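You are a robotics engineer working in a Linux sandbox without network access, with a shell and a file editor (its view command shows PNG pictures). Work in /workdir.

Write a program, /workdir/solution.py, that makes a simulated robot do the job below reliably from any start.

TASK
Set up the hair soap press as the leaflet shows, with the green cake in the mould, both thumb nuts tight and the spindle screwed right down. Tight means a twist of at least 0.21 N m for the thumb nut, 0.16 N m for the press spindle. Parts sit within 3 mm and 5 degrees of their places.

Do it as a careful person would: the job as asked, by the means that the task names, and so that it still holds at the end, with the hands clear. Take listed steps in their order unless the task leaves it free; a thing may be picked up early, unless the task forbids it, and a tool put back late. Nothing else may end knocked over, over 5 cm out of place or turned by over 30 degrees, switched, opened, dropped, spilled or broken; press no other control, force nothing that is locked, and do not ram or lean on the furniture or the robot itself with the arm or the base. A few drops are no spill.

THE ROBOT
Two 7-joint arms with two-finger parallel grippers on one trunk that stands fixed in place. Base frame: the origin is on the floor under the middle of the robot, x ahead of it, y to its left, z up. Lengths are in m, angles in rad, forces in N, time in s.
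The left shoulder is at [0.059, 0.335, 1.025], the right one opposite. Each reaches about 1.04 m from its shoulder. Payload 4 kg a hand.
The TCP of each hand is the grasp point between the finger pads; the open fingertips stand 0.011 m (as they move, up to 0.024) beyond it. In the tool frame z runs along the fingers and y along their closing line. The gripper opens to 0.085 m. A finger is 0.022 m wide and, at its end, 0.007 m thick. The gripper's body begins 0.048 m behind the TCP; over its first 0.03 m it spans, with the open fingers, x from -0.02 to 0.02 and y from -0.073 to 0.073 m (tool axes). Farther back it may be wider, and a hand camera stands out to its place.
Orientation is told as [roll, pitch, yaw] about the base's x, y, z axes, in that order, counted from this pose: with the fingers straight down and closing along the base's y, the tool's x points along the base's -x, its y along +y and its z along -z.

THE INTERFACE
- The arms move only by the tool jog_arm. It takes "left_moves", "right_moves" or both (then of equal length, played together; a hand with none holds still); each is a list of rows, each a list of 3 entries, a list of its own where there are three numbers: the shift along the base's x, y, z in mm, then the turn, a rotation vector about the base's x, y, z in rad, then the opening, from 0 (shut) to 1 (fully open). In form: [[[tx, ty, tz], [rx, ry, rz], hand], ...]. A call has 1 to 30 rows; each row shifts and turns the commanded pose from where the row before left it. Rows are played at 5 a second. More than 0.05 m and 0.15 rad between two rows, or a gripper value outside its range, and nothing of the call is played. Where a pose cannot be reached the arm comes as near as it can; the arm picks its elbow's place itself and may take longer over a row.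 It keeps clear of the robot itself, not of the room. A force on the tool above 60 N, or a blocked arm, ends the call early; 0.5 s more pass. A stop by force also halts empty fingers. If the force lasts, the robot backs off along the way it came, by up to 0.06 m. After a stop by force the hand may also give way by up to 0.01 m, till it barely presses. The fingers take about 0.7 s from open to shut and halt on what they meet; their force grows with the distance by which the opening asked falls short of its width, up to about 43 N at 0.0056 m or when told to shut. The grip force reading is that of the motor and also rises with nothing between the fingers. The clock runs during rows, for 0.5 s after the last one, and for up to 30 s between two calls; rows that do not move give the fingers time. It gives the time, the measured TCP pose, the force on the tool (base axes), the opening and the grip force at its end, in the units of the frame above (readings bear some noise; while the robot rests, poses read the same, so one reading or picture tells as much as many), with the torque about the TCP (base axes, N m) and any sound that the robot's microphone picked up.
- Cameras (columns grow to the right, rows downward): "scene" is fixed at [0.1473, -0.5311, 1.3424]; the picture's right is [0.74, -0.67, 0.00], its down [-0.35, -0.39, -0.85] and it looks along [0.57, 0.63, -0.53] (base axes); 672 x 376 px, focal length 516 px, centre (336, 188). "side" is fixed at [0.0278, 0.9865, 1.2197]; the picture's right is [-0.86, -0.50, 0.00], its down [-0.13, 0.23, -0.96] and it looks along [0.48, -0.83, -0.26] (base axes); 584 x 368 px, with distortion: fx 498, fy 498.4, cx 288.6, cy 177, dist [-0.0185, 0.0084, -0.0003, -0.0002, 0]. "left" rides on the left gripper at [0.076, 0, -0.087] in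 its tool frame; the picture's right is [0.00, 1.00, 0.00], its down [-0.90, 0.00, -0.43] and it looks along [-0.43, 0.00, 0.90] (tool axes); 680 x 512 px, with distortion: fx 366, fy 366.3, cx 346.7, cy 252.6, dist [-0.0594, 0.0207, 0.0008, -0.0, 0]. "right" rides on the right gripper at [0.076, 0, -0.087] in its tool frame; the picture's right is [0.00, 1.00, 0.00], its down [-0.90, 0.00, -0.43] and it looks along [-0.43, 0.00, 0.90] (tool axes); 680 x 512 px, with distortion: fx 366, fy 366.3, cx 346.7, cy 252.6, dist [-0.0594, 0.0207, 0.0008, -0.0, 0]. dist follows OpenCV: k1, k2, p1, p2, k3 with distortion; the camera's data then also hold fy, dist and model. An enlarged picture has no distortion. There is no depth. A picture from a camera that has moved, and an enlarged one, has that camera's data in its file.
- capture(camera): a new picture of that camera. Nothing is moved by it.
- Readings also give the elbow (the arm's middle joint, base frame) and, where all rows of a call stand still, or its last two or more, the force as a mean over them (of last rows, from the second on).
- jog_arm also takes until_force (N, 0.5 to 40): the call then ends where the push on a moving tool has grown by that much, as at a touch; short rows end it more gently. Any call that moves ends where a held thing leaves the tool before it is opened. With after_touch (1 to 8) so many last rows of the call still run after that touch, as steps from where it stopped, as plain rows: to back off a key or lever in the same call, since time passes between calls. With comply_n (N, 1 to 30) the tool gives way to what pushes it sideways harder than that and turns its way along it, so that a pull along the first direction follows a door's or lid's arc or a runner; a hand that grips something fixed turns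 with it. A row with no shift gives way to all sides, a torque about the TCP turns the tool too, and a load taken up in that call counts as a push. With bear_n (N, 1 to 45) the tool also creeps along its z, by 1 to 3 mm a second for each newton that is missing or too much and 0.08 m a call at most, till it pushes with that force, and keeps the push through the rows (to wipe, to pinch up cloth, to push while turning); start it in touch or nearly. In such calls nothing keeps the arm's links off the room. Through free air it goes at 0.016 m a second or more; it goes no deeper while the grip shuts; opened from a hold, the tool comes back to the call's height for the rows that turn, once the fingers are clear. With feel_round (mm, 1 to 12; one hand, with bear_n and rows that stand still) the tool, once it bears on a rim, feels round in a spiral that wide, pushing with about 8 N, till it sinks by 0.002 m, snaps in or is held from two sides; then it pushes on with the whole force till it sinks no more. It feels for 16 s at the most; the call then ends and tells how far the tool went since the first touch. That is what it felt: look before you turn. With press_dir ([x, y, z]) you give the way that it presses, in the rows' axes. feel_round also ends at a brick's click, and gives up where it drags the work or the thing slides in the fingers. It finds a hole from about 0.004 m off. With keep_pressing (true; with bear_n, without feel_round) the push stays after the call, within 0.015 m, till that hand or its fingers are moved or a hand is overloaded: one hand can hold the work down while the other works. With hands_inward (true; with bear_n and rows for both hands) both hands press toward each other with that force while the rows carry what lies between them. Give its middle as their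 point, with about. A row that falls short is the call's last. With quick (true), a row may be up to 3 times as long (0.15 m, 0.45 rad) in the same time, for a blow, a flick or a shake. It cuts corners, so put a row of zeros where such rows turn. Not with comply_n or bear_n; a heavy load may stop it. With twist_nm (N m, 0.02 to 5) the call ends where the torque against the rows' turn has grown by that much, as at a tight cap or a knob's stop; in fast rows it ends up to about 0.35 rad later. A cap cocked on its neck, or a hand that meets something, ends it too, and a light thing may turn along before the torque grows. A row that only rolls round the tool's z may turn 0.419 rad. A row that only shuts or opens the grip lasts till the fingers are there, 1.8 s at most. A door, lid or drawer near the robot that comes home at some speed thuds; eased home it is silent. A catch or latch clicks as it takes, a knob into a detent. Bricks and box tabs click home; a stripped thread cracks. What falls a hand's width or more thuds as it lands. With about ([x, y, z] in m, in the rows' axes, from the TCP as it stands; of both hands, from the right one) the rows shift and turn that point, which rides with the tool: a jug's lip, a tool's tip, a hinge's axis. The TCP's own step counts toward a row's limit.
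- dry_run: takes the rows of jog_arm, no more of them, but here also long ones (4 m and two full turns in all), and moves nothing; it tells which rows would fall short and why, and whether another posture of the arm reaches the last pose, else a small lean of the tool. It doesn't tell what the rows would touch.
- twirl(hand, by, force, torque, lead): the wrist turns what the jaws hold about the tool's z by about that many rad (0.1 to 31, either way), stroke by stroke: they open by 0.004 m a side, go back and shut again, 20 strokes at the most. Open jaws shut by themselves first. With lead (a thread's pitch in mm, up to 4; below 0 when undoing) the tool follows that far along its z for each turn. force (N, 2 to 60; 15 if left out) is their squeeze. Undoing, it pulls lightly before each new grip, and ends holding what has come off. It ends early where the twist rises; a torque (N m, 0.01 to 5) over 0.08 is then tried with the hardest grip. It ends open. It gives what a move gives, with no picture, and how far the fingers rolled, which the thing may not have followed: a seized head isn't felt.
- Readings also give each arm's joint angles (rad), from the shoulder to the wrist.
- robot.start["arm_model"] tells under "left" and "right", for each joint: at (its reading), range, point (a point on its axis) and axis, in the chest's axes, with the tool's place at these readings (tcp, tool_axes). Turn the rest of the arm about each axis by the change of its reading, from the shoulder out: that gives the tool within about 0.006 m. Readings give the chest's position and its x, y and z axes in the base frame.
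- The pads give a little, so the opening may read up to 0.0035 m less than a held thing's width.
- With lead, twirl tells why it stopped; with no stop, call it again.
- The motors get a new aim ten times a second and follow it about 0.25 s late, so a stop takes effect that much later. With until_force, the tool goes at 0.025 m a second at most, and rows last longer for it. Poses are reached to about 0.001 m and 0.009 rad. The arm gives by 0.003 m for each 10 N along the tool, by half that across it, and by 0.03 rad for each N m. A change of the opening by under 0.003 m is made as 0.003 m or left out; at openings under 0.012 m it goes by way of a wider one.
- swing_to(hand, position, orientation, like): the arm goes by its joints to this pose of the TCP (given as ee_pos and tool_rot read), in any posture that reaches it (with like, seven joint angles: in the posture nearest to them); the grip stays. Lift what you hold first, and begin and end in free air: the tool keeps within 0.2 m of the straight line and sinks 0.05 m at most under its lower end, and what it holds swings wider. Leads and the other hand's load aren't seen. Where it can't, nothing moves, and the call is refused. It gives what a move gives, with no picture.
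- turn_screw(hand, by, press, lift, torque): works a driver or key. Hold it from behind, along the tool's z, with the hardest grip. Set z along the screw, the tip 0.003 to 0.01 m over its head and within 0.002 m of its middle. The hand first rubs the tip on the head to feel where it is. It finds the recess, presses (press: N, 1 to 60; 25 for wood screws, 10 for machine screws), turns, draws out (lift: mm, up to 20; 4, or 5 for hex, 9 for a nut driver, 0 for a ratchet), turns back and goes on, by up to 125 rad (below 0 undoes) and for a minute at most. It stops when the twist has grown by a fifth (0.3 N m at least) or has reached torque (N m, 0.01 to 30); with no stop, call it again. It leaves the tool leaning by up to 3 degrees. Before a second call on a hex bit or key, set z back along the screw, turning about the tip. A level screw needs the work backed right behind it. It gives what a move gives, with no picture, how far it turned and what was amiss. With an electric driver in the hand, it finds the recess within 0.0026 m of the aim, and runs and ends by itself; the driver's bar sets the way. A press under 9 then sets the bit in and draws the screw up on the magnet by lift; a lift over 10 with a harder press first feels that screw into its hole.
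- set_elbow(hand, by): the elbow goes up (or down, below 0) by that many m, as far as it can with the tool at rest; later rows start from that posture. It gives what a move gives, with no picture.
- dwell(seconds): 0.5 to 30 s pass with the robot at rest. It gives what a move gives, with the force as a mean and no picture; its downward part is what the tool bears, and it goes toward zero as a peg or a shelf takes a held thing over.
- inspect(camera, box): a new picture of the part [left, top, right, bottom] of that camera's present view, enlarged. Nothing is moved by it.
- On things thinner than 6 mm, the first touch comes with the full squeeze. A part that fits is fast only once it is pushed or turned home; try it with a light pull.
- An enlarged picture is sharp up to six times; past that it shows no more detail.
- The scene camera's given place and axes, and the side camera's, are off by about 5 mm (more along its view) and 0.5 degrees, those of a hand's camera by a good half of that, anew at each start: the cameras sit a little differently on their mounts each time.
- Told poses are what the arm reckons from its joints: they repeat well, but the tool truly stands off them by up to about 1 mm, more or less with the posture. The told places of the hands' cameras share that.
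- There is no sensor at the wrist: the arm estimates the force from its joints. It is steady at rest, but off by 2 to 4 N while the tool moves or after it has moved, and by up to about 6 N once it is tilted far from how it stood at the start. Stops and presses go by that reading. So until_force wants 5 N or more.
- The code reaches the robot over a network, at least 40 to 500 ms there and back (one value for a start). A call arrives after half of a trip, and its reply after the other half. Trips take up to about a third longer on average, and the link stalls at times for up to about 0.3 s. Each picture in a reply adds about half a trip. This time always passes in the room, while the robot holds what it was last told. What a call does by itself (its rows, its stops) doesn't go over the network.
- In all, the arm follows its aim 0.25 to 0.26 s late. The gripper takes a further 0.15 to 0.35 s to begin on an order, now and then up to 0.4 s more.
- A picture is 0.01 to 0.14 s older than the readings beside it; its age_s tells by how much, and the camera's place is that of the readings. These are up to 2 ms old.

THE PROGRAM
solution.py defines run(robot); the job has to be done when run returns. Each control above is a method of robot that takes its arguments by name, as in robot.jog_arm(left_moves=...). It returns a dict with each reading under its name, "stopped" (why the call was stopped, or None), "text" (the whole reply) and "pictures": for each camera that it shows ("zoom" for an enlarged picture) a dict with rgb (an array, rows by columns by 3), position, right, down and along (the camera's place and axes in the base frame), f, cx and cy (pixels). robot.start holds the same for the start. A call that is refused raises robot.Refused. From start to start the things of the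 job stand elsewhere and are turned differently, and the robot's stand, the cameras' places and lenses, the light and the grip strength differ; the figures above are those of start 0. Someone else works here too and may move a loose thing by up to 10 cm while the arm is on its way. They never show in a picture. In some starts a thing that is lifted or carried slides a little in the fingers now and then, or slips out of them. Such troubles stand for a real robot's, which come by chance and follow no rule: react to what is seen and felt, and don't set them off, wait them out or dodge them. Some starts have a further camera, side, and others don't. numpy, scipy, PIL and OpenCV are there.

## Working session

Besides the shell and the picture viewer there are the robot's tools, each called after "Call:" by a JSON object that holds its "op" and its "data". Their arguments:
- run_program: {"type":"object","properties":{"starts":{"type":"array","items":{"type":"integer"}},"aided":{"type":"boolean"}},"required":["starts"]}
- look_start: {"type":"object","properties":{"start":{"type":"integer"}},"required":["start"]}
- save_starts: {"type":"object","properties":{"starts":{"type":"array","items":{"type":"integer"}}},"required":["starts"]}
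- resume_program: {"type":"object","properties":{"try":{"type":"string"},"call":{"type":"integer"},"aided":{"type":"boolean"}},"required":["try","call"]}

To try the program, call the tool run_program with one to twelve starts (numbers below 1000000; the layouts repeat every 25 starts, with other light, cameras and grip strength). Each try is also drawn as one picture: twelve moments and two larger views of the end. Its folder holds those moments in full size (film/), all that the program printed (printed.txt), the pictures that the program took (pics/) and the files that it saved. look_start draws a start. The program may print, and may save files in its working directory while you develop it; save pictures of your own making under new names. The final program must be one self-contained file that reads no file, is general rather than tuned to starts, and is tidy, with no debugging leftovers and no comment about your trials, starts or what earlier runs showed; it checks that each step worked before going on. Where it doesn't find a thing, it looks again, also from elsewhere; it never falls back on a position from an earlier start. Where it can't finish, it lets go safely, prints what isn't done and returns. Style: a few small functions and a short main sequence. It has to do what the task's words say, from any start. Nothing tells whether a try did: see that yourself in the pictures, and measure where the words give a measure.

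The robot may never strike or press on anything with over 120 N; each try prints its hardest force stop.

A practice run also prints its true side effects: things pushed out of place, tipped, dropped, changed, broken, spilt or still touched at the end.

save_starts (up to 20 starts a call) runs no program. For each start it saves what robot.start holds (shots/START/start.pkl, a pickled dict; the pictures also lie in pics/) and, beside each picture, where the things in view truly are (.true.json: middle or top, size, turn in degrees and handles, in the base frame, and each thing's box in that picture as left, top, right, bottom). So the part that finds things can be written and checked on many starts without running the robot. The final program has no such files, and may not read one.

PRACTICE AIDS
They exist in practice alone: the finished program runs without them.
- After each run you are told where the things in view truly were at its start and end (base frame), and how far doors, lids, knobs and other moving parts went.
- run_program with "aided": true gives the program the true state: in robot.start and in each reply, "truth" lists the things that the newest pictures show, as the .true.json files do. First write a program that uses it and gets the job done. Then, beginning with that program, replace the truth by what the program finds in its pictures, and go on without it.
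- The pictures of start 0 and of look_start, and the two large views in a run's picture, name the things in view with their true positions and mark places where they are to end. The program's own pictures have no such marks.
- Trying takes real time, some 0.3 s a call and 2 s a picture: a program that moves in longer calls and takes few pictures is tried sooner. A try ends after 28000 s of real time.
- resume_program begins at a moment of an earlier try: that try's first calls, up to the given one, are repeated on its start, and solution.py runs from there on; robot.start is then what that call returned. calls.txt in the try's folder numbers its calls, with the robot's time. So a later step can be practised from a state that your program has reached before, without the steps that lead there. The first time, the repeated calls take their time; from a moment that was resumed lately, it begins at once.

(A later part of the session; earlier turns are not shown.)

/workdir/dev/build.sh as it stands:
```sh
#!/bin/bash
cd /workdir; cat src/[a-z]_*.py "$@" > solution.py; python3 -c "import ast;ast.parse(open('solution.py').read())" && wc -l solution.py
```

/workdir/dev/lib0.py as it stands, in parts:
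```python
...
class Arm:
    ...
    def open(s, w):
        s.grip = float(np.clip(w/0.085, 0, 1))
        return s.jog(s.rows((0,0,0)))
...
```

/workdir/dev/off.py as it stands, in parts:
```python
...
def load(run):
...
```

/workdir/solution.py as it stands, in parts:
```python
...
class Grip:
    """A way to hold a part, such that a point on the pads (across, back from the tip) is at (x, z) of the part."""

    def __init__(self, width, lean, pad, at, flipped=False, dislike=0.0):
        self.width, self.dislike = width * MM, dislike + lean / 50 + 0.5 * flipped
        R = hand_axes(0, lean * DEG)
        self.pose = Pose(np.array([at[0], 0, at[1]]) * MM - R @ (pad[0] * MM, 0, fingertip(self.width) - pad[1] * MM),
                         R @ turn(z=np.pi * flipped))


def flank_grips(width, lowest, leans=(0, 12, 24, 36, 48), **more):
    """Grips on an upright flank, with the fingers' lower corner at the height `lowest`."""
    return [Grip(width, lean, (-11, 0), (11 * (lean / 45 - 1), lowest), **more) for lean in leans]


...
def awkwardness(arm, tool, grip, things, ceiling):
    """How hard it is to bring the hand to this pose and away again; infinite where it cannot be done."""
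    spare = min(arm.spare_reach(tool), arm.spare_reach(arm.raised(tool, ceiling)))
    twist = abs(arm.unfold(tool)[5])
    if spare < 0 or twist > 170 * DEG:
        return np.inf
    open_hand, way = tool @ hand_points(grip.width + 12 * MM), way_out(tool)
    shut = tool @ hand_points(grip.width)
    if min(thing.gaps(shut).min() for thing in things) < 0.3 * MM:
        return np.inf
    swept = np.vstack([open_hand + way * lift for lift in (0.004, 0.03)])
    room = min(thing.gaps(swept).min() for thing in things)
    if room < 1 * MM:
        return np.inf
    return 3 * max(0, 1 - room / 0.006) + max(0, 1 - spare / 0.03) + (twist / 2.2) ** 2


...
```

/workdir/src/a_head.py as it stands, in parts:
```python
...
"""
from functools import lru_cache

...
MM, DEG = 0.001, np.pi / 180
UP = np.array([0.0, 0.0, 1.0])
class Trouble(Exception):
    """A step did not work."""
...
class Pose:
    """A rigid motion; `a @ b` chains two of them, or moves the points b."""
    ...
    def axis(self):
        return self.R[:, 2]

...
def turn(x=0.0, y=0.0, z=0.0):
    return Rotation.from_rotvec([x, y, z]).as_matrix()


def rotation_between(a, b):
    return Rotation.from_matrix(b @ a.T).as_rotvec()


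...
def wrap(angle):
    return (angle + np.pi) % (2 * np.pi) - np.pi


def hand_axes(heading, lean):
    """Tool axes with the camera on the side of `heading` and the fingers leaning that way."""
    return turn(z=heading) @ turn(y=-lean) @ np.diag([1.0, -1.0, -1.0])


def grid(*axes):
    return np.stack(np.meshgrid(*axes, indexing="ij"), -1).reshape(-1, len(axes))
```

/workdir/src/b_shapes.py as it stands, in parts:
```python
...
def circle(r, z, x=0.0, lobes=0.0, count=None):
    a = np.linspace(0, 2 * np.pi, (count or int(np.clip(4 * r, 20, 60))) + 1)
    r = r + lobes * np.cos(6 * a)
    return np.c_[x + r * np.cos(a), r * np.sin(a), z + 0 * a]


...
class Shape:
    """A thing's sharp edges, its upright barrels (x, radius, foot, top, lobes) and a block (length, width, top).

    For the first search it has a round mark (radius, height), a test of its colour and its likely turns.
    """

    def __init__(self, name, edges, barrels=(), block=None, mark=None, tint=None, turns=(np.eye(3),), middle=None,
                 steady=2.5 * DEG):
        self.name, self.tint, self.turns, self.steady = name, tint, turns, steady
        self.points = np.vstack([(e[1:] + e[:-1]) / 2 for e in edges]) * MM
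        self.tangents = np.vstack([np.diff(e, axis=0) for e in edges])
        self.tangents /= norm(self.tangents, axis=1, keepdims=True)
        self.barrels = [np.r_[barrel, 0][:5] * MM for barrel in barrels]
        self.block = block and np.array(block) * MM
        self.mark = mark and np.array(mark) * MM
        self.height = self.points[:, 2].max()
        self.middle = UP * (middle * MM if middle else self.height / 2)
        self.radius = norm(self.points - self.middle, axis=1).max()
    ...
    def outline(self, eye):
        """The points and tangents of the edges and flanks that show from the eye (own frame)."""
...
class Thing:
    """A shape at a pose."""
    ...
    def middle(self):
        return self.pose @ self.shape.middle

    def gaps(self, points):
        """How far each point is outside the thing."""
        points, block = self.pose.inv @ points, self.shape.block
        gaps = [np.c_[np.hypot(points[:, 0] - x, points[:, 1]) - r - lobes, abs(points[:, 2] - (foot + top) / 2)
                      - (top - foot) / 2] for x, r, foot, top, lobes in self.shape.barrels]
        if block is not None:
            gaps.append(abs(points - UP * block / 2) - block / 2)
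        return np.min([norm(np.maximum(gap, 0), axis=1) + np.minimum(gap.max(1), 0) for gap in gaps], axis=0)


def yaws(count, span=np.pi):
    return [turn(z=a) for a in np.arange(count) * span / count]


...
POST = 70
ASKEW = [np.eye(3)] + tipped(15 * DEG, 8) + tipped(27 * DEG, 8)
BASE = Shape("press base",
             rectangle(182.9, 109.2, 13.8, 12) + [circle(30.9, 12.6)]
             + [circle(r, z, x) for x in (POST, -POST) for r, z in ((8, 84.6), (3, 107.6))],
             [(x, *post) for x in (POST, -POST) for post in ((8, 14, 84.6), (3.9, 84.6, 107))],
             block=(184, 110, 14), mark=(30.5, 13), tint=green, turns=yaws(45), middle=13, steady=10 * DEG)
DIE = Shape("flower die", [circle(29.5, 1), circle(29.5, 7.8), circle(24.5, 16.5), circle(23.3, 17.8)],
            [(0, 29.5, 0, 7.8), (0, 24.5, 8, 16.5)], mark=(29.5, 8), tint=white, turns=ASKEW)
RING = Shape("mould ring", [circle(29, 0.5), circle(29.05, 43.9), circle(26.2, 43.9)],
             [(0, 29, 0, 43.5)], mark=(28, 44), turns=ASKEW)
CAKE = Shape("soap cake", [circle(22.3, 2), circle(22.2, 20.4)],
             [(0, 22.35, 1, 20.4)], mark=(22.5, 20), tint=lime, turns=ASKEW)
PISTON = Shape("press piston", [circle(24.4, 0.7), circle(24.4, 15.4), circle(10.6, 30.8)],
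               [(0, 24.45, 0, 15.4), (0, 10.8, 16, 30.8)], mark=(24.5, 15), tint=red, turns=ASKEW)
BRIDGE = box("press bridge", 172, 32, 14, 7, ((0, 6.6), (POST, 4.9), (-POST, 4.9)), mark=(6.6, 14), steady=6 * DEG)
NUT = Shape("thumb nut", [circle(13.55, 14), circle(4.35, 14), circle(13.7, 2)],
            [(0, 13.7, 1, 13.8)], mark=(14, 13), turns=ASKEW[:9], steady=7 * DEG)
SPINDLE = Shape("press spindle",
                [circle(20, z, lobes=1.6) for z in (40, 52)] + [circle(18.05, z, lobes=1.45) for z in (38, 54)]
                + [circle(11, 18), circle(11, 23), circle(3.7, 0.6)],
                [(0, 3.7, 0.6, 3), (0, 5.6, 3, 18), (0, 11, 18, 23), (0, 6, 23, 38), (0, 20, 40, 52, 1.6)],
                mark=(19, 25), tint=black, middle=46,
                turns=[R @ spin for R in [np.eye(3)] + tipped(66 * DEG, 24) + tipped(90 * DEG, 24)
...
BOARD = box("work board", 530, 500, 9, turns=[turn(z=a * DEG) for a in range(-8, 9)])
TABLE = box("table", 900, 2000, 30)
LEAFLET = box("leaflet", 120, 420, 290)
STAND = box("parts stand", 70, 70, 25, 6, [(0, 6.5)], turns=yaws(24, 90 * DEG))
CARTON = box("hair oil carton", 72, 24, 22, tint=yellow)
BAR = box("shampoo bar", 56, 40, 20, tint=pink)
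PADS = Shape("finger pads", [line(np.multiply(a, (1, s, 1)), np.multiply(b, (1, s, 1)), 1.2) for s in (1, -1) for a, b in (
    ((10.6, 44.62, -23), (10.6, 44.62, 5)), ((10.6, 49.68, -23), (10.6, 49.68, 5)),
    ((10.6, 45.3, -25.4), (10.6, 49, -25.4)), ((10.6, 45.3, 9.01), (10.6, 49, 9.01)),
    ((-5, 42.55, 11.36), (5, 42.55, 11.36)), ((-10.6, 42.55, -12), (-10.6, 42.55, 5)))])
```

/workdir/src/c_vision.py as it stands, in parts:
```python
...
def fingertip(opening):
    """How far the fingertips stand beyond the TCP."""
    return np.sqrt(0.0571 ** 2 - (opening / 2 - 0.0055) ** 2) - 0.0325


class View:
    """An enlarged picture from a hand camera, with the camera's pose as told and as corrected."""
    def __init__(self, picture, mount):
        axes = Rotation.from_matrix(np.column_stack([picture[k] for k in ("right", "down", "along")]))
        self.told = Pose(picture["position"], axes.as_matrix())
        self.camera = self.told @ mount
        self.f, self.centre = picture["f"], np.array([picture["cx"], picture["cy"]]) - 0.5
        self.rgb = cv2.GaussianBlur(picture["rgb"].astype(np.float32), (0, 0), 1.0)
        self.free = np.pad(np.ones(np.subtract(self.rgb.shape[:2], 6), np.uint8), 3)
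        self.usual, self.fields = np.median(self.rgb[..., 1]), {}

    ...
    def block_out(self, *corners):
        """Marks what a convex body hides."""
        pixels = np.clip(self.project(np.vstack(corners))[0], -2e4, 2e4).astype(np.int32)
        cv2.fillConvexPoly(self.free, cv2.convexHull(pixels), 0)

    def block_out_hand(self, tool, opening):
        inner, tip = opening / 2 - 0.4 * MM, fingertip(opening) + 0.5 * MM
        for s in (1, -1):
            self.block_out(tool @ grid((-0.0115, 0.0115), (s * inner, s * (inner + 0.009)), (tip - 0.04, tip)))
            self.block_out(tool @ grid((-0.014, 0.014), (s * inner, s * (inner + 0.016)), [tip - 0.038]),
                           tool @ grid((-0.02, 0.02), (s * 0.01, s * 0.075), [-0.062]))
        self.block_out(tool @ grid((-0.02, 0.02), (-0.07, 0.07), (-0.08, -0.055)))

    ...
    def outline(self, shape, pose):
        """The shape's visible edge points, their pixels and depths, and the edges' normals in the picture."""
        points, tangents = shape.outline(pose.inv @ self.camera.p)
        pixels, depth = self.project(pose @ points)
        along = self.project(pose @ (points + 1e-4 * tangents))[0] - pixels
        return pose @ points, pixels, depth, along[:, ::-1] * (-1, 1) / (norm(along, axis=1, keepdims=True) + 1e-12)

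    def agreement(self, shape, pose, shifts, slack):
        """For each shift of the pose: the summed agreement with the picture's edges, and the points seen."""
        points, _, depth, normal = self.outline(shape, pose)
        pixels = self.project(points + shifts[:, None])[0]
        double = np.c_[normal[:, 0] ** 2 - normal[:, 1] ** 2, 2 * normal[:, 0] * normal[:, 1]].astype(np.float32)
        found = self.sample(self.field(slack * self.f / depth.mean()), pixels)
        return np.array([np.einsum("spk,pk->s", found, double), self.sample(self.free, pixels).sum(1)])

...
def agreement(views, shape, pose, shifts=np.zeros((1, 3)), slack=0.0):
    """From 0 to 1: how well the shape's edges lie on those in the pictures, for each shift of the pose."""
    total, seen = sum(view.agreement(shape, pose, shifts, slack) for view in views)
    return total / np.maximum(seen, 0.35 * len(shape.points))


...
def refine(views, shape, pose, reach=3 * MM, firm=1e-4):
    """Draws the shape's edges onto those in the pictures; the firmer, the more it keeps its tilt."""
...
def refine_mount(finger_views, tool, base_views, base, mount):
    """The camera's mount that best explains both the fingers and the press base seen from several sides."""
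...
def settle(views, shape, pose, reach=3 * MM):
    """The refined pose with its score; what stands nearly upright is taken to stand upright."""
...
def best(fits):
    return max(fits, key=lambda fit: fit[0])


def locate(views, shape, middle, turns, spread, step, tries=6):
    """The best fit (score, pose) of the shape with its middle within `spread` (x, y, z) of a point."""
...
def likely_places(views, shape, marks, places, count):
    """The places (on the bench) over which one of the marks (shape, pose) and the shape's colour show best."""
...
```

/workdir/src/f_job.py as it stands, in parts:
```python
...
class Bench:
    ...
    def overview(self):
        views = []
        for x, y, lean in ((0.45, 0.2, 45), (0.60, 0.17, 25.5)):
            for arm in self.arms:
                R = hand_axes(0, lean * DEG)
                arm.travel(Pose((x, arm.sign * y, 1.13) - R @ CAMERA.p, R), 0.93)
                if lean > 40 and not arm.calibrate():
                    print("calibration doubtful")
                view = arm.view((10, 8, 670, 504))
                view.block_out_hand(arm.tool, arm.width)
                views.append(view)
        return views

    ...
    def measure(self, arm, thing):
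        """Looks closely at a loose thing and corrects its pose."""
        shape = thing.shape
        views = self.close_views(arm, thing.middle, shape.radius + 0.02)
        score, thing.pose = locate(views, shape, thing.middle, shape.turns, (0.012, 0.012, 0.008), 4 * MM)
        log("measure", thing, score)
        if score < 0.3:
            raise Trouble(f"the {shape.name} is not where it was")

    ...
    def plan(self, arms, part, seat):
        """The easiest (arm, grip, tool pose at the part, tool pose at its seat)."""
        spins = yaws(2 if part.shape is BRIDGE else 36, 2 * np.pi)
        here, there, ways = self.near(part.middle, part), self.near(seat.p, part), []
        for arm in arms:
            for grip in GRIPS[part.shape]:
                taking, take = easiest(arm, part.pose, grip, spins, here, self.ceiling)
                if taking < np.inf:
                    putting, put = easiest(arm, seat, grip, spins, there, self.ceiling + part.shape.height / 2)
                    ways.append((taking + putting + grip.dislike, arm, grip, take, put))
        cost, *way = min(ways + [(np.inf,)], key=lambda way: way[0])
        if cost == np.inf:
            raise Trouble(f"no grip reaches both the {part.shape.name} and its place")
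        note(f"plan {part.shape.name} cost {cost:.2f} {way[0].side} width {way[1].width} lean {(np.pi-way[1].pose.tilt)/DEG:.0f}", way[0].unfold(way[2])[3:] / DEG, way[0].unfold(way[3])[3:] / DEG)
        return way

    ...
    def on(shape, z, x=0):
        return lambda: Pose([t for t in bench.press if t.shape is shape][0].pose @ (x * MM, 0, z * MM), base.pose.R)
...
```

View /tmp/m.png

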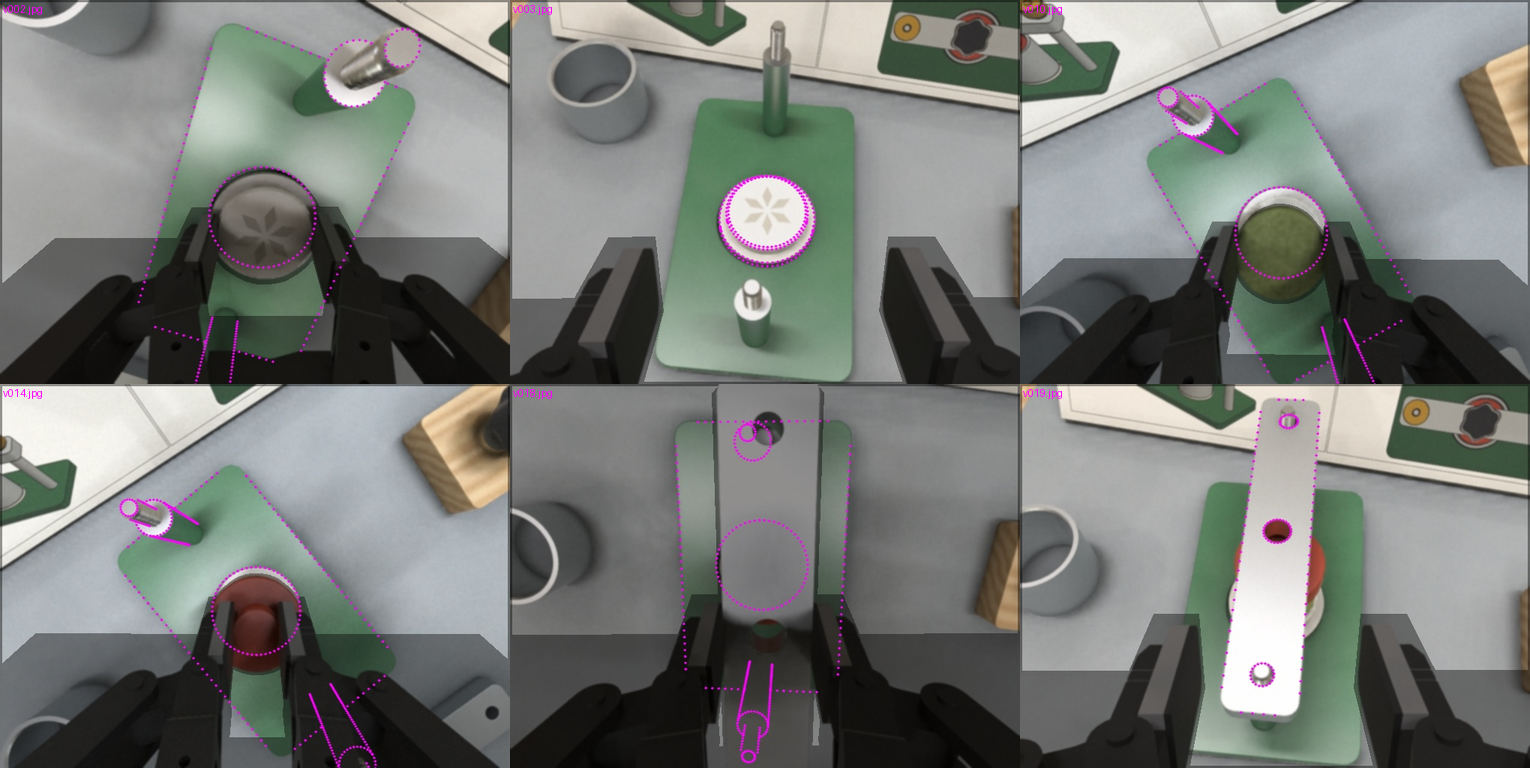

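```bash
cd /workdir && python3 - <<'E'
import re
p='src/b_shapes.py'; s=open(p).read()
s=s.replace('''    """A thing's sharp edges, its upright barrels (x, radius, foot, top, lobes) and a block (length, width, top).

    For the first search it has a round mark (radius, height), a test of its colour and its likely turns.
    """

    def __init__(self, name, edges, barrels=(), block=None, mark=None, tint=None, turns=(np.eye(3),), middle=None,
                 steady=2.5 * DEG):
        self.name, self.tint, self.turns, self.steady = name, tint, turns, steady
''','''    """A thing's sharp edges, its upright barrels (x, radius, foot, top, lobes) and a block (length, width, top).

    For the first search it has a round mark (radius, height), a test of its colour and its likely turns.
    """

    def __init__(self, name, edges, barrels=(), block=None, mark=None, tint=None, turns=(np.eye(3),), middle=None,
                 steady=2.5 * DEG, bore=-np.inf):
        self.name, self.tint, self.turns, self.steady, self.bore = name, tint, turns, steady, bore * MM
''')
s=s.replace('''        return np.min([norm(np.maximum(gap, 0), axis=1) + np.minimum(gap.max(1), 0) for gap in gaps], axis=0)
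''','''        gaps = np.min([norm(np.maximum(gap, 0), axis=1) + np.minimum(gap.max(1), 0) for gap in gaps], axis=0)
        return np.maximum(gaps, self.shape.bore - np.hypot(points[:, 0], points[:, 1]))

    def hides(self, points, eye):
        rays = (eye - points) / norm(eye - points, axis=1, keepdims=True)
        way = points[:, None] + np.arange(0.001, 0.13, 0.005)[:, None] * rays[:, None]
        return (self.gaps(way.reshape(-1, 3)).reshape(len(points), -1) < -0.3 * MM).any(1)
''')
s=s.replace("mark=(28, 44), turns=ASKEW)","mark=(28, 44), turns=ASKEW, bore=25)")
s=s.replace('''        return self.pose @ self.shape.middle

    def gaps''','''        return self.pose @ self.shape.middle

    @property
    def points(self):
        return self.pose @ self.shape.points

    def gaps''')
open(p,'w').write(s)
p='src/c_vision.py'; s=open(p).read()
s=s.replace("self.usual, self.fields = np.median(self.rgb[..., 1]), {}","self.usual, self.fields, self.screens = np.median(self.rgb[..., 1]), {}, []")
s=s.replace('''        points, tangents = shape.outline(pose.inv @ self.camera.p)
        pixels, depth''','''        points, tangents = shape.outline(pose.inv @ self.camera.p)
        for screen in self.screens:
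            shown = ~screen.hides(pose @ points, self.camera.p) | (screen.shape is shape)
            if shown.any():
                points, tangents = points[shown], tangents[shown]
        pixels, depth''')
open(p,'w').write(s)
E
cat > src/d_arm.py <<'E'


# ---------------------------------------------------------------- the arms

WIDEST, HAND_LENGTH, WRIST_REACH = 0.085, 0.3095, 0.727
CAMERA = Pose((0.076, 0, -0.087), turn(y=-25.5 * DEG) @ turn(z=90 * DEG))
TOOL_AT_ZERO = np.diag([-1.0, 1.0, -1.0])
EASY_POSTURE = [-0.3, 0.6, -0.6, 1.5, 0.4, 1.2, 0.0]


def skin(low, high, step):
    points = grid(*(np.linspace(a, b, int((b - a) / step) + 2) for a, b in zip(low, high)))
    return points[((points == low) | (points == high)).any(1)]


@lru_cache(None)
def hand_points(opening):
    """Points on the outside of the hand, in the tool frame."""
    inner, tip = opening / 2 / MM, fingertip(opening) / MM
    half = np.vstack([skin((-11, inner, tip - 32), (11, inner + 7.5, tip), 4),
                      skin((-14, inner, -50), (14, inner + 22, tip - 32), 8),
                      skin((-20, 0, -90), (20, 73, -48), 8), skin((-55, 0, -125), (38, 38, -85), 10),
                      skin((38, 0, -125), (100, 17, -78), 10), skin((-45, 0, -175), (85, 45, -125), 20),
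                      skin((-50, 0, -330), (50, 50, -175), 30)])
    return np.vstack([half, half * (1, -1, 1)]) * MM


def aimed(point, distance, heading, lean):
    """The tool pose whose camera looks at the point from that distance."""
    R = hand_axes(heading, lean)
    return Pose(point - R @ (CAMERA @ (UP * distance)), R)


class Arm:
    """One arm with its hand, its camera and its load (a thing with a pose in the tool frame)."""

    def __init__(self, robot, side):
        self.robot, self.side = robot, side
        self.sign = 1 if side == "left" else -1
        chest = Pose(robot.start["chest position"], np.transpose(robot.start["chest axes"]))
        self.shoulder = chest @ robot.start["arm_model"][side]["point"][1]
        self.mount, self.opening, self.load = Pose(), WIDEST, None
        self.read(robot.start)

    def read(self, reply):
        """Takes in the readings, and tells whether the call was stopped."""
        position, angles, self.width, self.force, self.torque = (
            np.array(reply[f"{self.side}_{name}"]) for name in ("ee_pos", "tool_rot", "grip_width", "force", "torque"))
        self.tool = Pose(position, Rotation.from_euler("xyz", angles).as_matrix() @ TOOL_AT_ZERO)
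        return bool(reply.get("stopped"))

    def bearing(self, point):
        return np.arctan2(*(point - self.shoulder)[1::-1])

    def spare_reach(self, tool):
        return WRIST_REACH - norm(tool.p - HAND_LENGTH * tool.axis - self.shoulder)

    def unfold(self, tool):
        """Position, swing from straight down and twist from the outward bearing: in these terms paths are straight."""
        swing = np.cross(-UP, tool.axis) / np.sinc(np.arccos(np.clip(-tool.axis[2], -0.99, 1)) / np.pi)
        return np.r_[tool.p, swing[:2], wrap(Pose(R=turn(*-swing) @ tool.R).yaw - self.bearing(tool.p))]

    def between(self, start, end, step):
        a, b = self.unfold(start), self.unfold(end)
        turning = norm((b - a)[3:5]) + abs(b - a)[5] + 2 * norm((b - a)[:2])
        return [Pose(k[:3], turn(*k[3:5]) @ hand_axes(k[5] + self.bearing(k[:3]), 0))
                for k in np.linspace(a, b, int(max(norm((b - a)[:3]) / step, turning / 0.135)) + 2)[1:]]

    def play(self, poses, **stops):
        """Goes through the poses, and tells whether something stopped the hand."""
        rows = [[((b.p - a.p) / MM).tolist(), rotation_between(a.R, b.R).tolist(), self.opening / WIDEST]
                for a, b in zip([self.tool] + poses, poses)]
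        return any(self.read(self.robot.jog_arm(**{f"{self.side}_moves": rows[first:first + 30]}, **stops))
                   for first in range(0, len(rows), 30))

    def move(self, *goals, step=0.035, **stops):
        """Moves through the goals, and sees that it arrives."""
        poses = [pose for a, b in zip((self.tool,) + goals, goals) for pose in self.between(a, b, step)]
        watch(self, poses)  # dev
        if self.play(poses + poses[-1:], **stops):
            raise Trouble(f"the {self.side} arm was stopped on its way")
        if norm(self.tool.p - goals[-1].p) > 0.004 or norm(rotation_between(self.tool.R, goals[-1].R)) > 3 * DEG:
            raise Trouble(f"the {self.side} arm fell short")

    def touch(self, goal, force):
        """Goes slowly toward the goal, and tells whether it met something."""
        return self.play(self.between(self.tool, goal, 0.002), until_force=force)

    def grip(self, opening):
        self.opening = float(min(opening, WIDEST))
        self.play([self.tool] * 3)

    def raised(self, tool, ceiling):
        """The pose lifted till the hand and its load are above the ceiling."""
        points = np.vstack([hand_points(0.04), self.load.points]) if self.load else hand_points(0.04)
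        return tool + UP * max(0.0, ceiling - (tool @ points)[:, 2].min())

    def travel(self, goal, ceiling):
        """Goes up above the ceiling, across, and carefully down to the goal."""
        top, end = self.raised(self.tool, ceiling), self.raised(goal, ceiling)
        self.move(top, *(self.raised(pose, ceiling) for pose in self.between(top, end, 0.03)))
        if end.p[2] > goal.p[2] + MM:
            self.move(goal, step=0.005, until_force=8)

    def swing(self, goal, ceiling):
        """Goes to a pose high over the bench, ending in an easy posture."""
        self.opening = WIDEST
        self.move(self.raised(self.tool, ceiling + 0.06))
        angles = Rotation.from_matrix(goal.R @ TOOL_AT_ZERO).as_euler("xyz")
        try:
            self.read(self.robot.swing_to(hand=self.side, position=goal.p.tolist(), orientation=angles.tolist(),
                                          like=EASY_POSTURE))
        except self.robot.Refused:
            self.travel(goal, ceiling)

    def view(self, box):
        picture = self.robot.inspect(camera=self.side, box=[int(k) for k in box])["pictures"]["zoom"]
        return View(picture, self.mount)

    def look(self, point, radius, at_load=False):
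        """An enlarged picture of what lies within the radius of the point."""
        x, y, z = (self.tool @ CAMERA @ self.mount).inv @ point
        centre = np.clip((345, 253) + 360 * np.array([x, y]) / z, (60, 45), (620, 467))
        half = max(45, 366 * radius / z) * np.array([4 / 3, 1])
        view = self.view([*np.maximum(centre - half, 0), *np.minimum(centre + half, (680, 512))])
        view.block_out_hand(self.tool, self.width)
        if self.load and not at_load:
            view.block_out(self.tool @ self.load.pose @ (1.05 * self.load.shape.points))
        return view

    def calibrate(self):
        """Finds how the camera sits on the hand, from how it shows the open fingers."""
        self.mount = Pose()
        views = [self.view(box) for box in ((110, 300, 290, 440), (410, 300, 590, 440))]
        camera, middle = views[0].camera, self.tool @ PADS.middle
        score, seen = best(locate(views, PADS, middle + camera.axis * depth, [self.tool.R], (6 * MM,) * 3, 1.5 * MM)
                           for depth in (-7 * MM, 0, 7 * MM))
        note("calibrated", self.side, score)  # dev
        if score > 0.6:
            self.mount = camera.inv @ self.tool @ seen.inv @ camera
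        return views, self.tool
E
cat > src/e_plan.py <<'E'


# ---------------------------------------------------------------- choosing a grip

PLAY, STANDOFF = 0.012, 0.035


class Grip:
    """A way to hold a part, such that a point on the pads (across, back from the tip) is at (x, z) of the part."""

    def __init__(self, width, lean, pad, at, flipped=False, dislike=0.0):
        self.width, self.dislike = width * MM, dislike + lean / 50 + 0.5 * flipped
        R = hand_axes(0, lean * DEG)
        self.pose = Pose(np.array([at[0], 0, at[1]]) * MM - R @ (pad[0] * MM, 0, fingertip(self.width) - pad[1] * MM),
                         R @ turn(z=np.pi * flipped))


def flank_grips(width, lowest):
    """Grips on an upright flank, with the fingers' lower corner at the height `lowest`."""
    return [Grip(width, lean, (-11, 0), (11 * (lean / 45 - 1), lowest)) for lean in (0, 12, 24, 36, 48)]


GRIPS = {
    DIE: flank_grips(49, 9.5), RING: flank_grips(58, 22), CAKE: flank_grips(45, 12), PISTON: flank_grips(22, 18.5),
    BRIDGE: flank_grips(32, 2.5), NUT: flank_grips(28, 2.5),
    SPINDLE: flank_grips(42, 38)
    + [Grip(42, lean, (0, 7), (0, 46), flipped) for lean in range(30, 91, 10) for flipped in (False, True)]
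    + [Grip(22, lean, (0, 5), (0, 23.5), flipped, 1.5) for lean in (75, 90) for flipped in (False, True)],
}


def awkwardness(arm, tool, width, things, ceiling):
    """How hard it is to bring the hand to this pose and away again; infinite where it cannot be done."""
    spare = min(arm.spare_reach(tool), arm.spare_reach(arm.raised(tool, ceiling)))
    twist = abs(arm.unfold(tool)[5])
    if spare < 0 or twist > 150 * DEG:
        return np.inf
    shut, wide = tool @ hand_points(width), tool @ hand_points(width + PLAY)
    if any(thing.gaps(shut).min() < 0.3 * MM for thing in things):
        return np.inf
    swept = np.vstack([wide + UP * 0.004 - tool.axis * back for back in (0, STANDOFF / 2, STANDOFF)])
    room = min(thing.gaps(swept).min() for thing in things)
    return 3 * max(0, 1 - room / 0.006) + max(0, 1 - spare / 0.03) + (twist / 2.2) ** 2 if room > MM else np.inf


def easiest(bench, arm, part, hold, width):
    """The (awkwardness, tool pose) of the best way round to hold the part so (tool pose in the part's frame)."""
    things, ceiling = bench.near(part), bench.ceiling + part.shape.height / 2
    tools = [part.pose @ Pose(R=spin) @ hold for spin in yaws(2 if part.shape is BRIDGE else 36, 2 * np.pi)]
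    return min(((awkwardness(arm, tool, width, things, ceiling), tool) for tool in tools), key=lambda way: way[0])


def plan_carry(bench, arms, part, seated):
    """The arm, the grip and the tool pose with which the part is best taken so as to be seated."""
    ways = []
    for arm, grip in product(arms, GRIPS[part.shape]):
        taking, tool = easiest(bench, arm, part, grip.pose, grip.width)
        if taking < np.inf:
            ways.append((taking + easiest(bench, arm, seated, grip.pose, grip.width)[0] + grip.dislike, arm, grip, tool))
    cost, *way = min(ways + [(np.inf,)], key=lambda way: way[0])
    if cost == np.inf:
        raise Trouble(f"no grip reaches both the {part.shape.name} and its place")
    note(f"plan {part.shape.name} cost {cost:.2f} {way[0].side} grip {GRIPS[part.shape].index(way[1])} lean {(np.pi-way[1].pose.tilt)/DEG:.0f}", way[0].unfold(way[2])[3:] / DEG)  # dev
    return way


def plan_strokes(bench, part, home):
    """The arm, the grip and the widest run of headings (from, to) for turning the part down to its home."""
    things, ways = bench.near(part), []
    for arm, grip in product(bench.arms, GRIPS[part.shape][:5]):
        headings = arm.bearing(home.p) + np.arange(-80, 81, 10) * DEG
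        tools = [Pose(home.p, turn(z=heading)) @ grip.pose for heading in headings]
        easy = [awkwardness(arm, tool, grip.width, things, bench.ceiling) < 2 for tool in tools]
        ways += [(headings[b] - headings[a] - 0.5 * grip.dislike, arm, grip, (headings[b], headings[a]))
                 for a, b in combinations(range(len(easy)), 2) if all(easy[a:b + 1])]
    if not ways:
        raise Trouble(f"there is no room to turn the {part.shape.name}")
    note("strokes", best(ways)[1].side, "lean %.0f" % (180 - best(ways)[2].pose.tilt / DEG), np.array(best(ways)[3]) / DEG)  # dev
    return best(ways)[1:]
E
sed -i 's/^from functools import lru_cache$/from collections import namedtuple\nfrom functools import lru_cache\nfrom itertools import combinations, product/' src/a_head.py
cat > src/f_bench.py <<'E'


# ---------------------------------------------------------------- the bench

TABLE_TOP = 0.745
LOOSE = (BRIDGE, DIE, PISTON, CAKE, RING, NUT, NUT, CARTON, BAR, STAND, SPINDLE)
LOOKOUTS = (((0.45, 0.2, 45), (0.60, 0.17, 25.5)), ((0.52, 0.33, 35), (0.70, 0.15, 20)))


class Bench:
    """The robot's arms, and what is known of the furniture, the loose things and the press with its seated parts."""

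    def __init__(self, robot):
        self.arms = [Arm(robot, side) for side in ("left", "right")]
        self.furniture, self.loose, self.press, self.surveys = [], [], [], 0

    @property
    def ceiling(self):
        """A height that clears all that stands on the board."""
        return max((thing.points[:, 2].max() for thing in self.loose + self.press), default=0.9) + 0.018

    def near(self, part):
        return [thing for thing in self.furniture + self.loose + self.press
                if thing is not part and thing.gaps(part.middle[None])[0] < 0.2]

    def park(self, arm):
        pose = Pose((0.52, arm.sign * 0.5, 1.03), hand_axes(arm.sign * 20 * DEG, 0))
        if norm(arm.tool.p - pose.p) > 0.02:
            arm.swing(pose, self.ceiling)

    def overview(self, arm, x, y, lean):
        R = hand_axes(0, lean * DEG)
        arm.swing(Pose((x, arm.sign * y, 1.13) - R @ CAMERA.p, R), self.ceiling)
        view = arm.view((10, 8, 670, 504))
        view.block_out_hand(arm.tool, arm.width)
        return view

    def find(self, views, shape):
        """The best fit (score, pose) of the shape on the board or beside it, where nothing else is known to be."""
        board = self.furniture[0]
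        places = board.pose @ grid(np.arange(-0.28, 0.1, 0.003), np.arange(-0.48, 0.48, 0.003), [0.0045])
        for other in self.furniture[2:] + [thing for thing in self.loose if thing.shape is not STAND]:
            places = places[other.gaps(places + UP * 0.008) > 0.006]
        for base in self.press[:1] * (shape is not BASE):
            places[base.gaps(places + UP * 0.008) < 0] += UP * 0.014
        if shape.mark is not None:
            marks = [(Shape("mark", [circle(shape.mark[0] / MM, 0)]), Pose(UP * (shape.mark[1] + 0.003)))]
        else:
            marks, places = [(shape, Pose(R=R)) for R in shape.turns[::3]], places[::3]
        rise, depth, step = (0.032, 0.024, 6 * MM) if shape is SPINDLE else (shape.middle[2], 0.004, 4 * MM)
        return best(locate(views, shape, place + UP * rise, shape.turns, (0.012, 0.012, depth), step, 4)
                    for place in likely_places(views, shape, marks, places, 3))

    def survey(self):
        """Looks over the bench with both hands, each time from elsewhere, and finds all things anew."""
        views = [self.overview(arm, *lookout) for lookout in LOOKOUTS[self.surveys % 2] for arm in self.arms]
        self.surveys, self.loose = self.surveys + 1, []
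        if not self.furniture:
            board = locate(views, BOARD, np.array([0.78, 0, 0.75]), BOARD.turns, (0.06, 0.25, 0), 8 * MM)[1]
            board.p[2] = TABLE_TOP
            self.furniture = [Thing(BOARD, board), Thing(TABLE, Pose((0.94, 0, TABLE_TOP - TABLE.height))),
                              Thing(LEAFLET, board @ Pose((0.065, 0, 0), turn(y=15 * DEG)) @ Pose((0.06, 0, 0)))]
        if not (self.press and self.follow_press(views)):
            score, pose = self.find(views, BASE)
            log("survey", Thing(BASE, pose), score)  # dev
            self.press = self.press or [Thing(BASE, pose)]
            self.move_press(pose @ Pose(R=turn(z=np.pi * (pose.R[:, 0] @ self.press[0].pose.R[:, 0] < 0))))
        for view, part in product(views, self.press[1:]):
            view.screens, view.fields = [], {}
            view.block_out(part.points)
        missing = list(LOOSE)
        for part in self.press[1:]:
            missing.remove(part.shape)
        for shape in missing:
            score, pose = self.find(views, shape)
            log("survey", Thing(shape, pose), score)  # dev
            if score > (0.15 if shape is SPINDLE else 0.35):
                self.loose.append(Thing(shape, pose))

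    def close_views(self, arm, point, radius, sides=((12, 24), (-8, 0))):
        """Pictures of the point from several sides (turned aside, leaning more; in degrees)."""
        self.park(self.arms[arm is self.arms[0]])
        lean, views = np.interp(norm((point - arm.shoulder)[:2]), (0.5, 0.8, 1.0), (0, 28, 50)), []
        for aside, more in sides:
            heading = arm.bearing(point) + arm.sign * aside * DEG
            tool = aimed(point, max(0.25, 2.6 * radius), heading, (lean + more) * DEG)
            arm.travel(arm.raised(tool, self.ceiling), self.ceiling)
            views.append(arm.look(point, radius))
        return views

    def calibrate(self, arm, finger_views, tool):
        """Corrects the camera's mount once more, by the press base."""
        base = self.press[0]
        views = self.close_views(arm, base.pose @ (0, 0, 0.05), 0.105, ((45, 12), (0, 24), (0, 0), (-45, 12)))
        score, pose = settle(views, BASE, base.pose, 4 * MM)
        log("calibrate", Thing(BASE, pose), score)  # dev
        if score > 0.3:
            arm.mount, base.pose = refine_mount(finger_views, tool, views, pose, arm.mount)
            log("calibrated", base, agreement(views, BASE, base.pose)[0])  # dev

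    def measure(self, arm, part):
        """Looks closely at a loose part, and corrects its pose and those of its neighbours."""
        shape, spread = part.shape, 0.028 if part.shape is SPINDLE else 0.012
        views = self.close_views(arm, part.middle, shape.radius + spread + 0.008)
        score, part.pose = locate(views, shape, part.middle, [part.pose.R, *shape.turns], (spread, spread, 0.012), 4 * MM)
        log("measure", part, score)  # dev
        show(views[1], part)  # dev
        if score < 0.3:
            raise Trouble(f"the {shape.name} is not where it was")
        for other in self.loose:
            if other is not part and other.gaps(part.middle[None])[0] < 0.05:
                score, pose = settle(views, other.shape, other.pose)
                log("  neighbour", Thing(other.shape, pose), score)  # dev
                other.pose = pose if score > 0.4 else other.pose

    def move_press(self, pose):
        shift = pose @ self.press[0].pose.inv
        for part in self.press:
            part.pose = shift @ part.pose

    def follow_press(self, views):
        """Corrects the poses of the press and its parts, and tells whether it is still about where it was."""
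        for view in views:
            view.screens = self.press[1:]
        score, pose = settle(views, BASE, self.press[0].pose, 4 * MM)
        log("base", Thing(BASE, pose), score, self.press[0])  # dev
        if score > 0.2:
            self.move_press(pose)
        return score > 0.2

    def measure_press(self, arm):
        views = self.close_views(arm, self.press[0].pose @ (0, 0, 0.05), 0.105)
        if not self.follow_press(views):
            show(views[1], self.press[0])  # dev
            raise Trouble("the press is not where it was")
        return views
E
cat > src/g_job.py <<'E'


# ---------------------------------------------------------------- the job

# A part is centred at x (mm) of the one it goes on. Heights of its underside, in mm over the base's: where it first
# enters, where the hand lets go, where it then rests, and where it ends. A thread has a pitch (mm) and a twist (N m).
Step = namedtuple("Step", "shape on x enters let_go rests ends pitch twist", defaults=(0, 0))
STEPS = (Step(DIE, BASE, 0, 14, 9.5, 9.5, 9.5),
         Step(RING, DIE, 0, 27.5, 17.5, 17.5, 17.5),
         Step(CAKE, RING, 0, 61.5, 51, 27.5, 27.5),
         Step(PISTON, RING, 0, 61.5, 49.5, 49.5, 49.5),
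         Step(BRIDGE, BASE, 0, 108, 85, 85, 85),
         Step(NUT, BASE, POST, 108, 106.5, 106.5, 99, 1.25, 0.21),
         Step(NUT, BASE, -POST, 108, 106.5, 106.5, 99, 1.25, 0.21),
         Step(SPINDLE, BRIDGE, 0, 99, 92, 92, 81.5, 2, 0.16))


def seat(bench, step, height):
    """The step's part as it would sit on the press at that height."""
    base = bench.press[0].pose
    x, y, _ = next(part for part in bench.press if part.shape is step.on).pose @ (step.x * MM, 0, 0)
    return Thing(step.shape, Pose((x, y, base.p[2] + height * MM), turn(z=base.yaw)))


def measure_seat(bench, arm, step):
    """Looks at the press, and corrects the pose of the part that the step's part goes on."""
    views = bench.measure_press(arm)
    for part in bench.press[1:]:
        if part.shape is step.on:
            score, pose = settle(views, part.shape, part.pose, 2 * MM)
            log("  on", Thing(part.shape, pose), score, bench.press[0])  # dev
            if score > 0.3 and norm(pose.p - part.pose.p) < 3 * MM:
                part.pose = pose
    return views


def sight_load(arm, guess):
    """The score and the pose (tool frame) of the load as the hand's camera shows it."""
    shape = arm.load.shape
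    view = arm.look(arm.tool @ arm.load.middle, shape.radius + 0.01, at_load=True)
    pose = refine([view], shape, arm.tool @ guess, 2 * MM)
    show(view, Thing(shape, pose))  # dev
    return agreement([view], shape, pose)[0], Thing(shape, arm.tool.inv @ pose)


def pick(bench, part, step):
    """Takes the part up with the arm that does it best."""
    seated = seat(bench, step, step.let_go)
    arm = plan_carry(bench, bench.arms, part, seated)[0]
    bench.measure(arm, part)
    arm, grip, take = plan_carry(bench, [arm], part, seated)
    arm.opening = grip.width + PLAY
    arm.travel(take + -STANDOFF * take.axis, bench.ceiling)
    view = arm.look(part.middle, part.shape.radius + 0.01)
    score, pose = settle([view], part.shape, part.pose, 2 * MM)
    log("again", Thing(part.shape, pose), score)  # dev
    show(view, Thing(part.shape, pose))  # dev
    if score < 0.2 or view.aside(part.middle, pose @ part.shape.middle) > 3 * MM:
        raise Trouble(f"the {part.shape.name} has been moved")
    arm.move(take, step=0.004, until_force=7)
    arm.grip(0)
    note("width", arm.width, "tool error", (arm.tool.p - take.p) / MM)  # dev
    if abs(arm.width - grip.width) > 0.004:
        raise Trouble(f"the fingers did not close on the {part.shape.name}")
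    arm.load = Thing(part.shape, take.inv @ part.pose + (arm.tool.inv @ take.p) * (1, 0, 1))
    bench.loose.remove(part)
    return arm, grip


def let_go(arm):
    """Opens the fingers a little, and draws them back."""
    arm.grip(arm.width + PLAY)
    arm.load = None
    arm.move(arm.tool + -STANDOFF * arm.tool.axis, step=0.008)


def insert(bench, arm, grip, step):
    """Brings the load over its place, and lowers it till it sits."""
    first = sight_load(arm, arm.load.pose)
    load_log("first", arm, *first)  # dev
    arm.move(arm.tool + UP * 0.03, step=0.008)
    measure_seat(bench, arm, step)
    cost, put = easiest(bench, arm, seat(bench, step, step.let_go), arm.load.pose.inv, grip.width)
    note("put cost %.2f" % cost, arm.unfold(put)[3:] / DEG)  # dev
    if cost == np.inf:
        raise Trouble(f"the place of the {step.shape.name} is out of reach")
    arm.travel(put + UP * (step.enters - step.let_go + 6) * MM, bench.ceiling)
    load_log("hover", arm, *sight_load(arm, first[1].pose))  # dev
    for force in (6, 12):
        touched = arm.touch(put + -UP * 4 * MM, force)
        note("put", force, touched, (arm.tool.p - put.p) / MM, arm.force)  # dev
        if arm.tool.p[2] - put.p[2] < 2 * MM:
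            break
    let_go(arm)


def confirm(bench, arm, step):
    """Sees that the part sits in its place, and counts it to the press."""
    views = measure_seat(bench, arm, step)
    wanted = seat(bench, step, step.rests)
    turns = yaws(3, 60 * DEG) if step.shape is SPINDLE else [wanted.pose.R]
    score, pose = locate(views, step.shape, wanted.middle, turns, (0.004, 0.004, 0.008), 2 * MM)
    log("SEATED", Thing(step.shape, pose), score, bench.press[0])  # dev
    show(views[1], Thing(step.shape, pose))  # dev
    off = pose @ step.shape.middle - wanted.middle
    if score < 0.25 or norm(off[:2]) > 3.5 * MM or abs(off[2]) > 3 * MM or pose.tilt > 8 * DEG:
        raise Trouble(f"the {step.shape.name} does not sit in its place")
    bench.press.append(Thing(step.shape, pose))


def mount(bench, step):
    parts = [thing for thing in bench.loose if thing.shape is step.shape]
    if not parts:
        raise Trouble(f"the {step.shape.name} was not found")
    place = seat(bench, step, step.rests).middle
    arm, grip = pick(bench, min(parts, key=lambda part: norm(part.middle - place)), step)
    insert(bench, arm, grip, step)
    confirm(bench, arm, step)


def stroke(arm, part, grip, headings, step, home):
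    """Turns the part clockwise once over the headings, and tells the twist that it holds at the end."""
    def tool(heading):
        height = max(part.pose.p[2] - (headings[0] - heading) / (2 * np.pi) * step.pitch * MM, home.p[2])
        return Pose((*part.pose.p[:2], height), turn(z=heading)) @ grip.pose

    def twist():
        return (arm.torque + np.cross(arm.tool.p - part.middle, arm.force))[2]

    def arc(start, end, angle):
        return [tool(heading) for heading in np.linspace(start, end, int(abs(end - start) / angle) + 2)[1:]]

    def heading():
        return headings[0] + wrap((arm.tool @ grip.pose.inv).yaw - headings[0] + 1.5) - 1.5

    if abs(heading() - headings[0]) > 2 * DEG:
        arm.play(arc(heading(), headings[0], 8 * DEG))
    arm.grip(0)
    if abs(arm.width - grip.width) > 0.004:
        raise Trouble(f"the fingers did not close on the {part.shape.name}")
    t0 = twist()  # dev
    stopped = arm.play(arc(*headings, 6 * DEG), twist_nm=0.45)
    arm.play([arm.tool] * 3)
    held, turned = twist(), headings[0] - heading()
    arm.grip(grip.width + PLAY)
    note("  stroke %.0f stop %d t0 %.2f held %.2f after %.2f => %.2f z %.1f" % (turned / DEG, stopped, t0, held, twist(), held - twist(), (part.pose.p[2] - home.p[2]) / MM), arm.force, true_height(arm, part))  # dev
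    part.pose = Pose((*part.pose.p[:2], max(part.pose.p[2] - turned / (2 * np.pi) * step.pitch * MM, home.p[2])), turn(z=-turned) @ part.pose.R)
    return held - twist()


def measure_screw(bench, arm, step, part):
    views = measure_seat(bench, arm, step)
    turns = yaws(4, 60 * DEG) if step.shape is SPINDLE else [np.eye(3)]
    score, pose = locate(views, step.shape, part.middle, turns, (0.002, 0.002, 0.006), 2 * MM)
    log("SCREW", Thing(step.shape, pose), score, bench.press[0])  # dev
    show(views[1], Thing(step.shape, pose))  # dev
    if score < 0.25:
        raise Trouble(f"the {step.shape.name} is not on its thread")
    home = seat(bench, step, step.ends).pose
    part.pose = Pose((*home.p[:2], max(home.p[2], (pose @ step.shape.middle - step.shape.middle)[2])))
    return home


def tighten(bench, step):
    part = bench.press[-1]
    arm, grip, headings = plan_strokes(bench, part, seat(bench, step, step.ends).pose)
    home, twist = measure_screw(bench, arm, step, part), 0
    for _ in range(5):
        start = Pose(part.pose.p, turn(z=headings[0])) @ grip.pose
        arm.opening = grip.width + PLAY
        arm.travel(start + -STANDOFF * start.axis, bench.ceiling)
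        arm.move(start, step=0.004, until_force=7)
        for _ in range(int(5 * np.pi / (headings[0] - headings[1])) + 1):
            twist = stroke(arm, part, grip, headings, step, home)
            if abs(twist) > step.twist + 0.08:
                break
        arm.move(arm.tool + -STANDOFF * arm.tool.axis, step=0.008)
        home = measure_screw(bench, arm, step, part)
        if abs(twist) > step.twist + 0.08 and part.pose.p[2] - home.p[2] < 2 * MM:
            return
    raise Trouble(f"the {step.shape.name} does not get tight")


def recover(bench):
    for arm in bench.arms:
        if arm.opening < WIDEST:
            let_go(arm)
    bench.survey()


def persist(bench, action, step):
    for attempt in range(4):
        try:
            return action(bench, step)
        except Trouble as trouble:
            print(f"Trying again: {trouble}.")
            if any(arm.load for arm in bench.arms): raise  # dev
            recover(bench)
    raise Trouble("gave up")


def prepare(bench):
    fingers = []
    for arm in bench.arms:
        bench.overview(arm, *LOOKOUTS[0][0])
        fingers.append(arm.calibrate())
    bench.survey()
    for arm, seen in zip(bench.arms, fingers):
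        bench.calibrate(arm, *seen)


def run(robot):
    robot = Spy(robot)  # dev
    bench = Bench(robot)
    DEV["bench"] = bench  # dev
    try:
        prepare(bench)
        for step in STEPS:
            checkpoint(bench, robot)  # dev
            persist(bench, mount, step)
            if step.pitch:
                persist(bench, tighten, step)
    except Trouble as trouble:
        print(f"Not done: {trouble}.")
        return
    for arm in bench.arms:
        bench.park(arm)
    checkpoint(bench, robot)  # dev
E
rm src/f_job.py
cat > dev/hooks.py <<'E'


# ---------------------------------------------------------------- dev hooks
import pickle, time
np.set_printoptions(precision=2, suppress=True, linewidth=200)
DEV = dict(truth={}, n=0, last=None, leaf=1.0)
def note(*a):
    print(*a)
def truth_near(shape, c):
    T = DEV["truth"].get(shape.name, [])
    return min(T, key=lambda t: norm(c - t["centre"])) if T else None
def log(tag, thing, score=0, rel=None):
    s = ""
    c = thing.pose @ (UP * thing.shape.height / 2)
    t = truth_near(thing.shape, c)
    if t:
        s = " err %s tilt %d" % (np.round((c - t["centre"]) / MM, 1), t["tilt"])
    if rel is not None:
        s += " rel %s yaw %.2f" % (np.round((rel.pose.inv @ thing.pose.p) / MM, 1), (rel.pose.inv @ thing.pose).yaw / DEG)
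    print(tag, thing.shape.name, "%.2f" % score, np.round(c / MM).astype(int), "tilt %.1f" % (thing.pose.tilt / DEG) + s)
def load_log(tag, arm, score, seen):
    held = arm.load
    c = arm.tool @ held.pose @ (UP * held.shape.height / 2)
    t = truth_near(held.shape, c)
    s = " TRUE %s tilt %d vs %.1f" % (arm.tool.R.T @ (t["centre"] - c) / MM, t["tilt"], (arm.tool @ held.pose).tilt / DEG) if t else ""
    print("load", tag, "%.2f" % score, "shift", (seen.middle - held.middle) / MM, "tilt", np.cross(held.pose.axis, seen.pose.axis) / DEG, "width", arm.width, s)
def true_height(arm, part):
    return ""
def watch(arm, poses):
    b = DEV.get("bench")
    if b and b.furniture:
        pts = np.vstack([hand_points(0.04), arm.load.points]) if arm.load else hand_points(0.04)
        g = min(b.furniture[2].gaps(p @ pts).min() for p in poses[::2])
        if g < 0.015: print("   !! leaflet gap %.0f" % (g / MM))
def show(view, *things):
    im = np.clip(view.rgb * (0.6 + 0.4 * view.free[..., None]), 0, 255).astype(np.uint8)
    for t in things:
        for a in view.outline(t.shape, t.pose)[1]:
            cv2.circle(im, tuple(int(k) for k in np.clip(np.round(a * 16), -1e6, 1e6)), 18, (255, 0, 255), -1, cv2.LINE_AA, 4)
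    cv2.imwrite("v%03d_%s.jpg" % (DEV["n"], things[0].shape.name.split()[-1]), im[..., ::-1]); DEV["n"] += 1
class Spy:
    def __init__(self, robot):
        self._r = robot; self.start = robot.start; self.Refused = robot.Refused; self.calls = 0; self._note(robot.start); self.t0 = time.time()
    def _note(self, r):
        if "left_force" in r: DEV["last"] = r
        new = {}
        for t in r.get("truth", []):
            if "centre" in t: new.setdefault(t["name"], []).append(t)
        DEV["truth"].update(new)
    def __getattr__(self, name):
        f = getattr(self._r, name)
        def call(**k):
            try:
                r = f(**k)
            except self.Refused as e:
                print("   [REFUSED %s]" % name, str(e)[:300]); raise
            self.calls += 1; self._note(r)
            if r.get("stopped") and "as much as was asked" not in str(r["stopped"]): print("   [stop %d]" % self.calls, str(r["stopped"])[:250])
            for line in r["text"].split("\n"):
                if any(w in line.lower() for w in ("sound", "heard", "short", "click", "thud", "crack")) and name != "dry_run": print("   [%d %s]" % (self.calls, name), line[:250])
            for s in ("left", "right"):
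                if name in ("jog_arm", "swing_to") and (s + "_moves" in k or k.get("hand") == s):
                    j = np.array(r[s + "_joint angles"]); lim = np.array([3.054, 2.199, 3.054, 2.53, 3.054, 2.042, 3.054])
                    if (abs(j) > lim - 0.15).any() or abs(r[s + "_elbow"][1]) < 0.15 or r[s + "_elbow"][2] < 1.0 or (name == "swing_to" and DEV.get("joints")):
                        print("   [%d joints %s]" % (self.calls, s), j, "elbow", r[s + "_elbow"])
            return r
        return call
def checkpoint(bench, robot):
    print("=== checkpoint", len(bench.press), "calls", robot.calls, "time", DEV["last"]["time"], "real %.0f cpu %.0f" % (time.time() - robot.t0, time.process_time()))
    enc = lambda ts: [(t.shape.name, t.pose.p, t.pose.R) for t in ts]
    pickle.dump(dict(f=enc(bench.furniture), l=enc(bench.loose), p=enc(bench.press), arms=[(a.shoulder, a.mount.p, a.mount.R, a.opening) for a in bench.arms]), open("state%d.pkl" % len(bench.press), "wb"))
def resumed(robot, path):
    st = pickle.load(open(path, "rb"))
    if "arm_model" not in robot.start:
        robot.start["arm_model"] = {s: {"point": [0, a[0] - robot.start["chest position"]]} for s, a in zip(("left", "right"), st["arms"])}
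    robot = Spy(robot)
    bench = Bench(robot); DEV["bench"] = bench
    S = {s.name: s for s in globals().values() if isinstance(s, Shape)}
    dec = lambda ts: [Thing(S[n], Pose(p, R)) for n, p, R in ts]
    bench.furniture, bench.loose, bench.press = dec(st["f"]), dec(st["l"]), dec(st["p"])
    for a, s in zip(bench.arms, st["arms"]): a.mount = Pose(s[1], s[2]); a.opening = s[3]
    return bench, robot
DEV["joints"] = 1
E
dev/build.sh dev/hooks.py && python3 -c "exec(open('solution.py').read())"
```

```text
1112 solution.py
```

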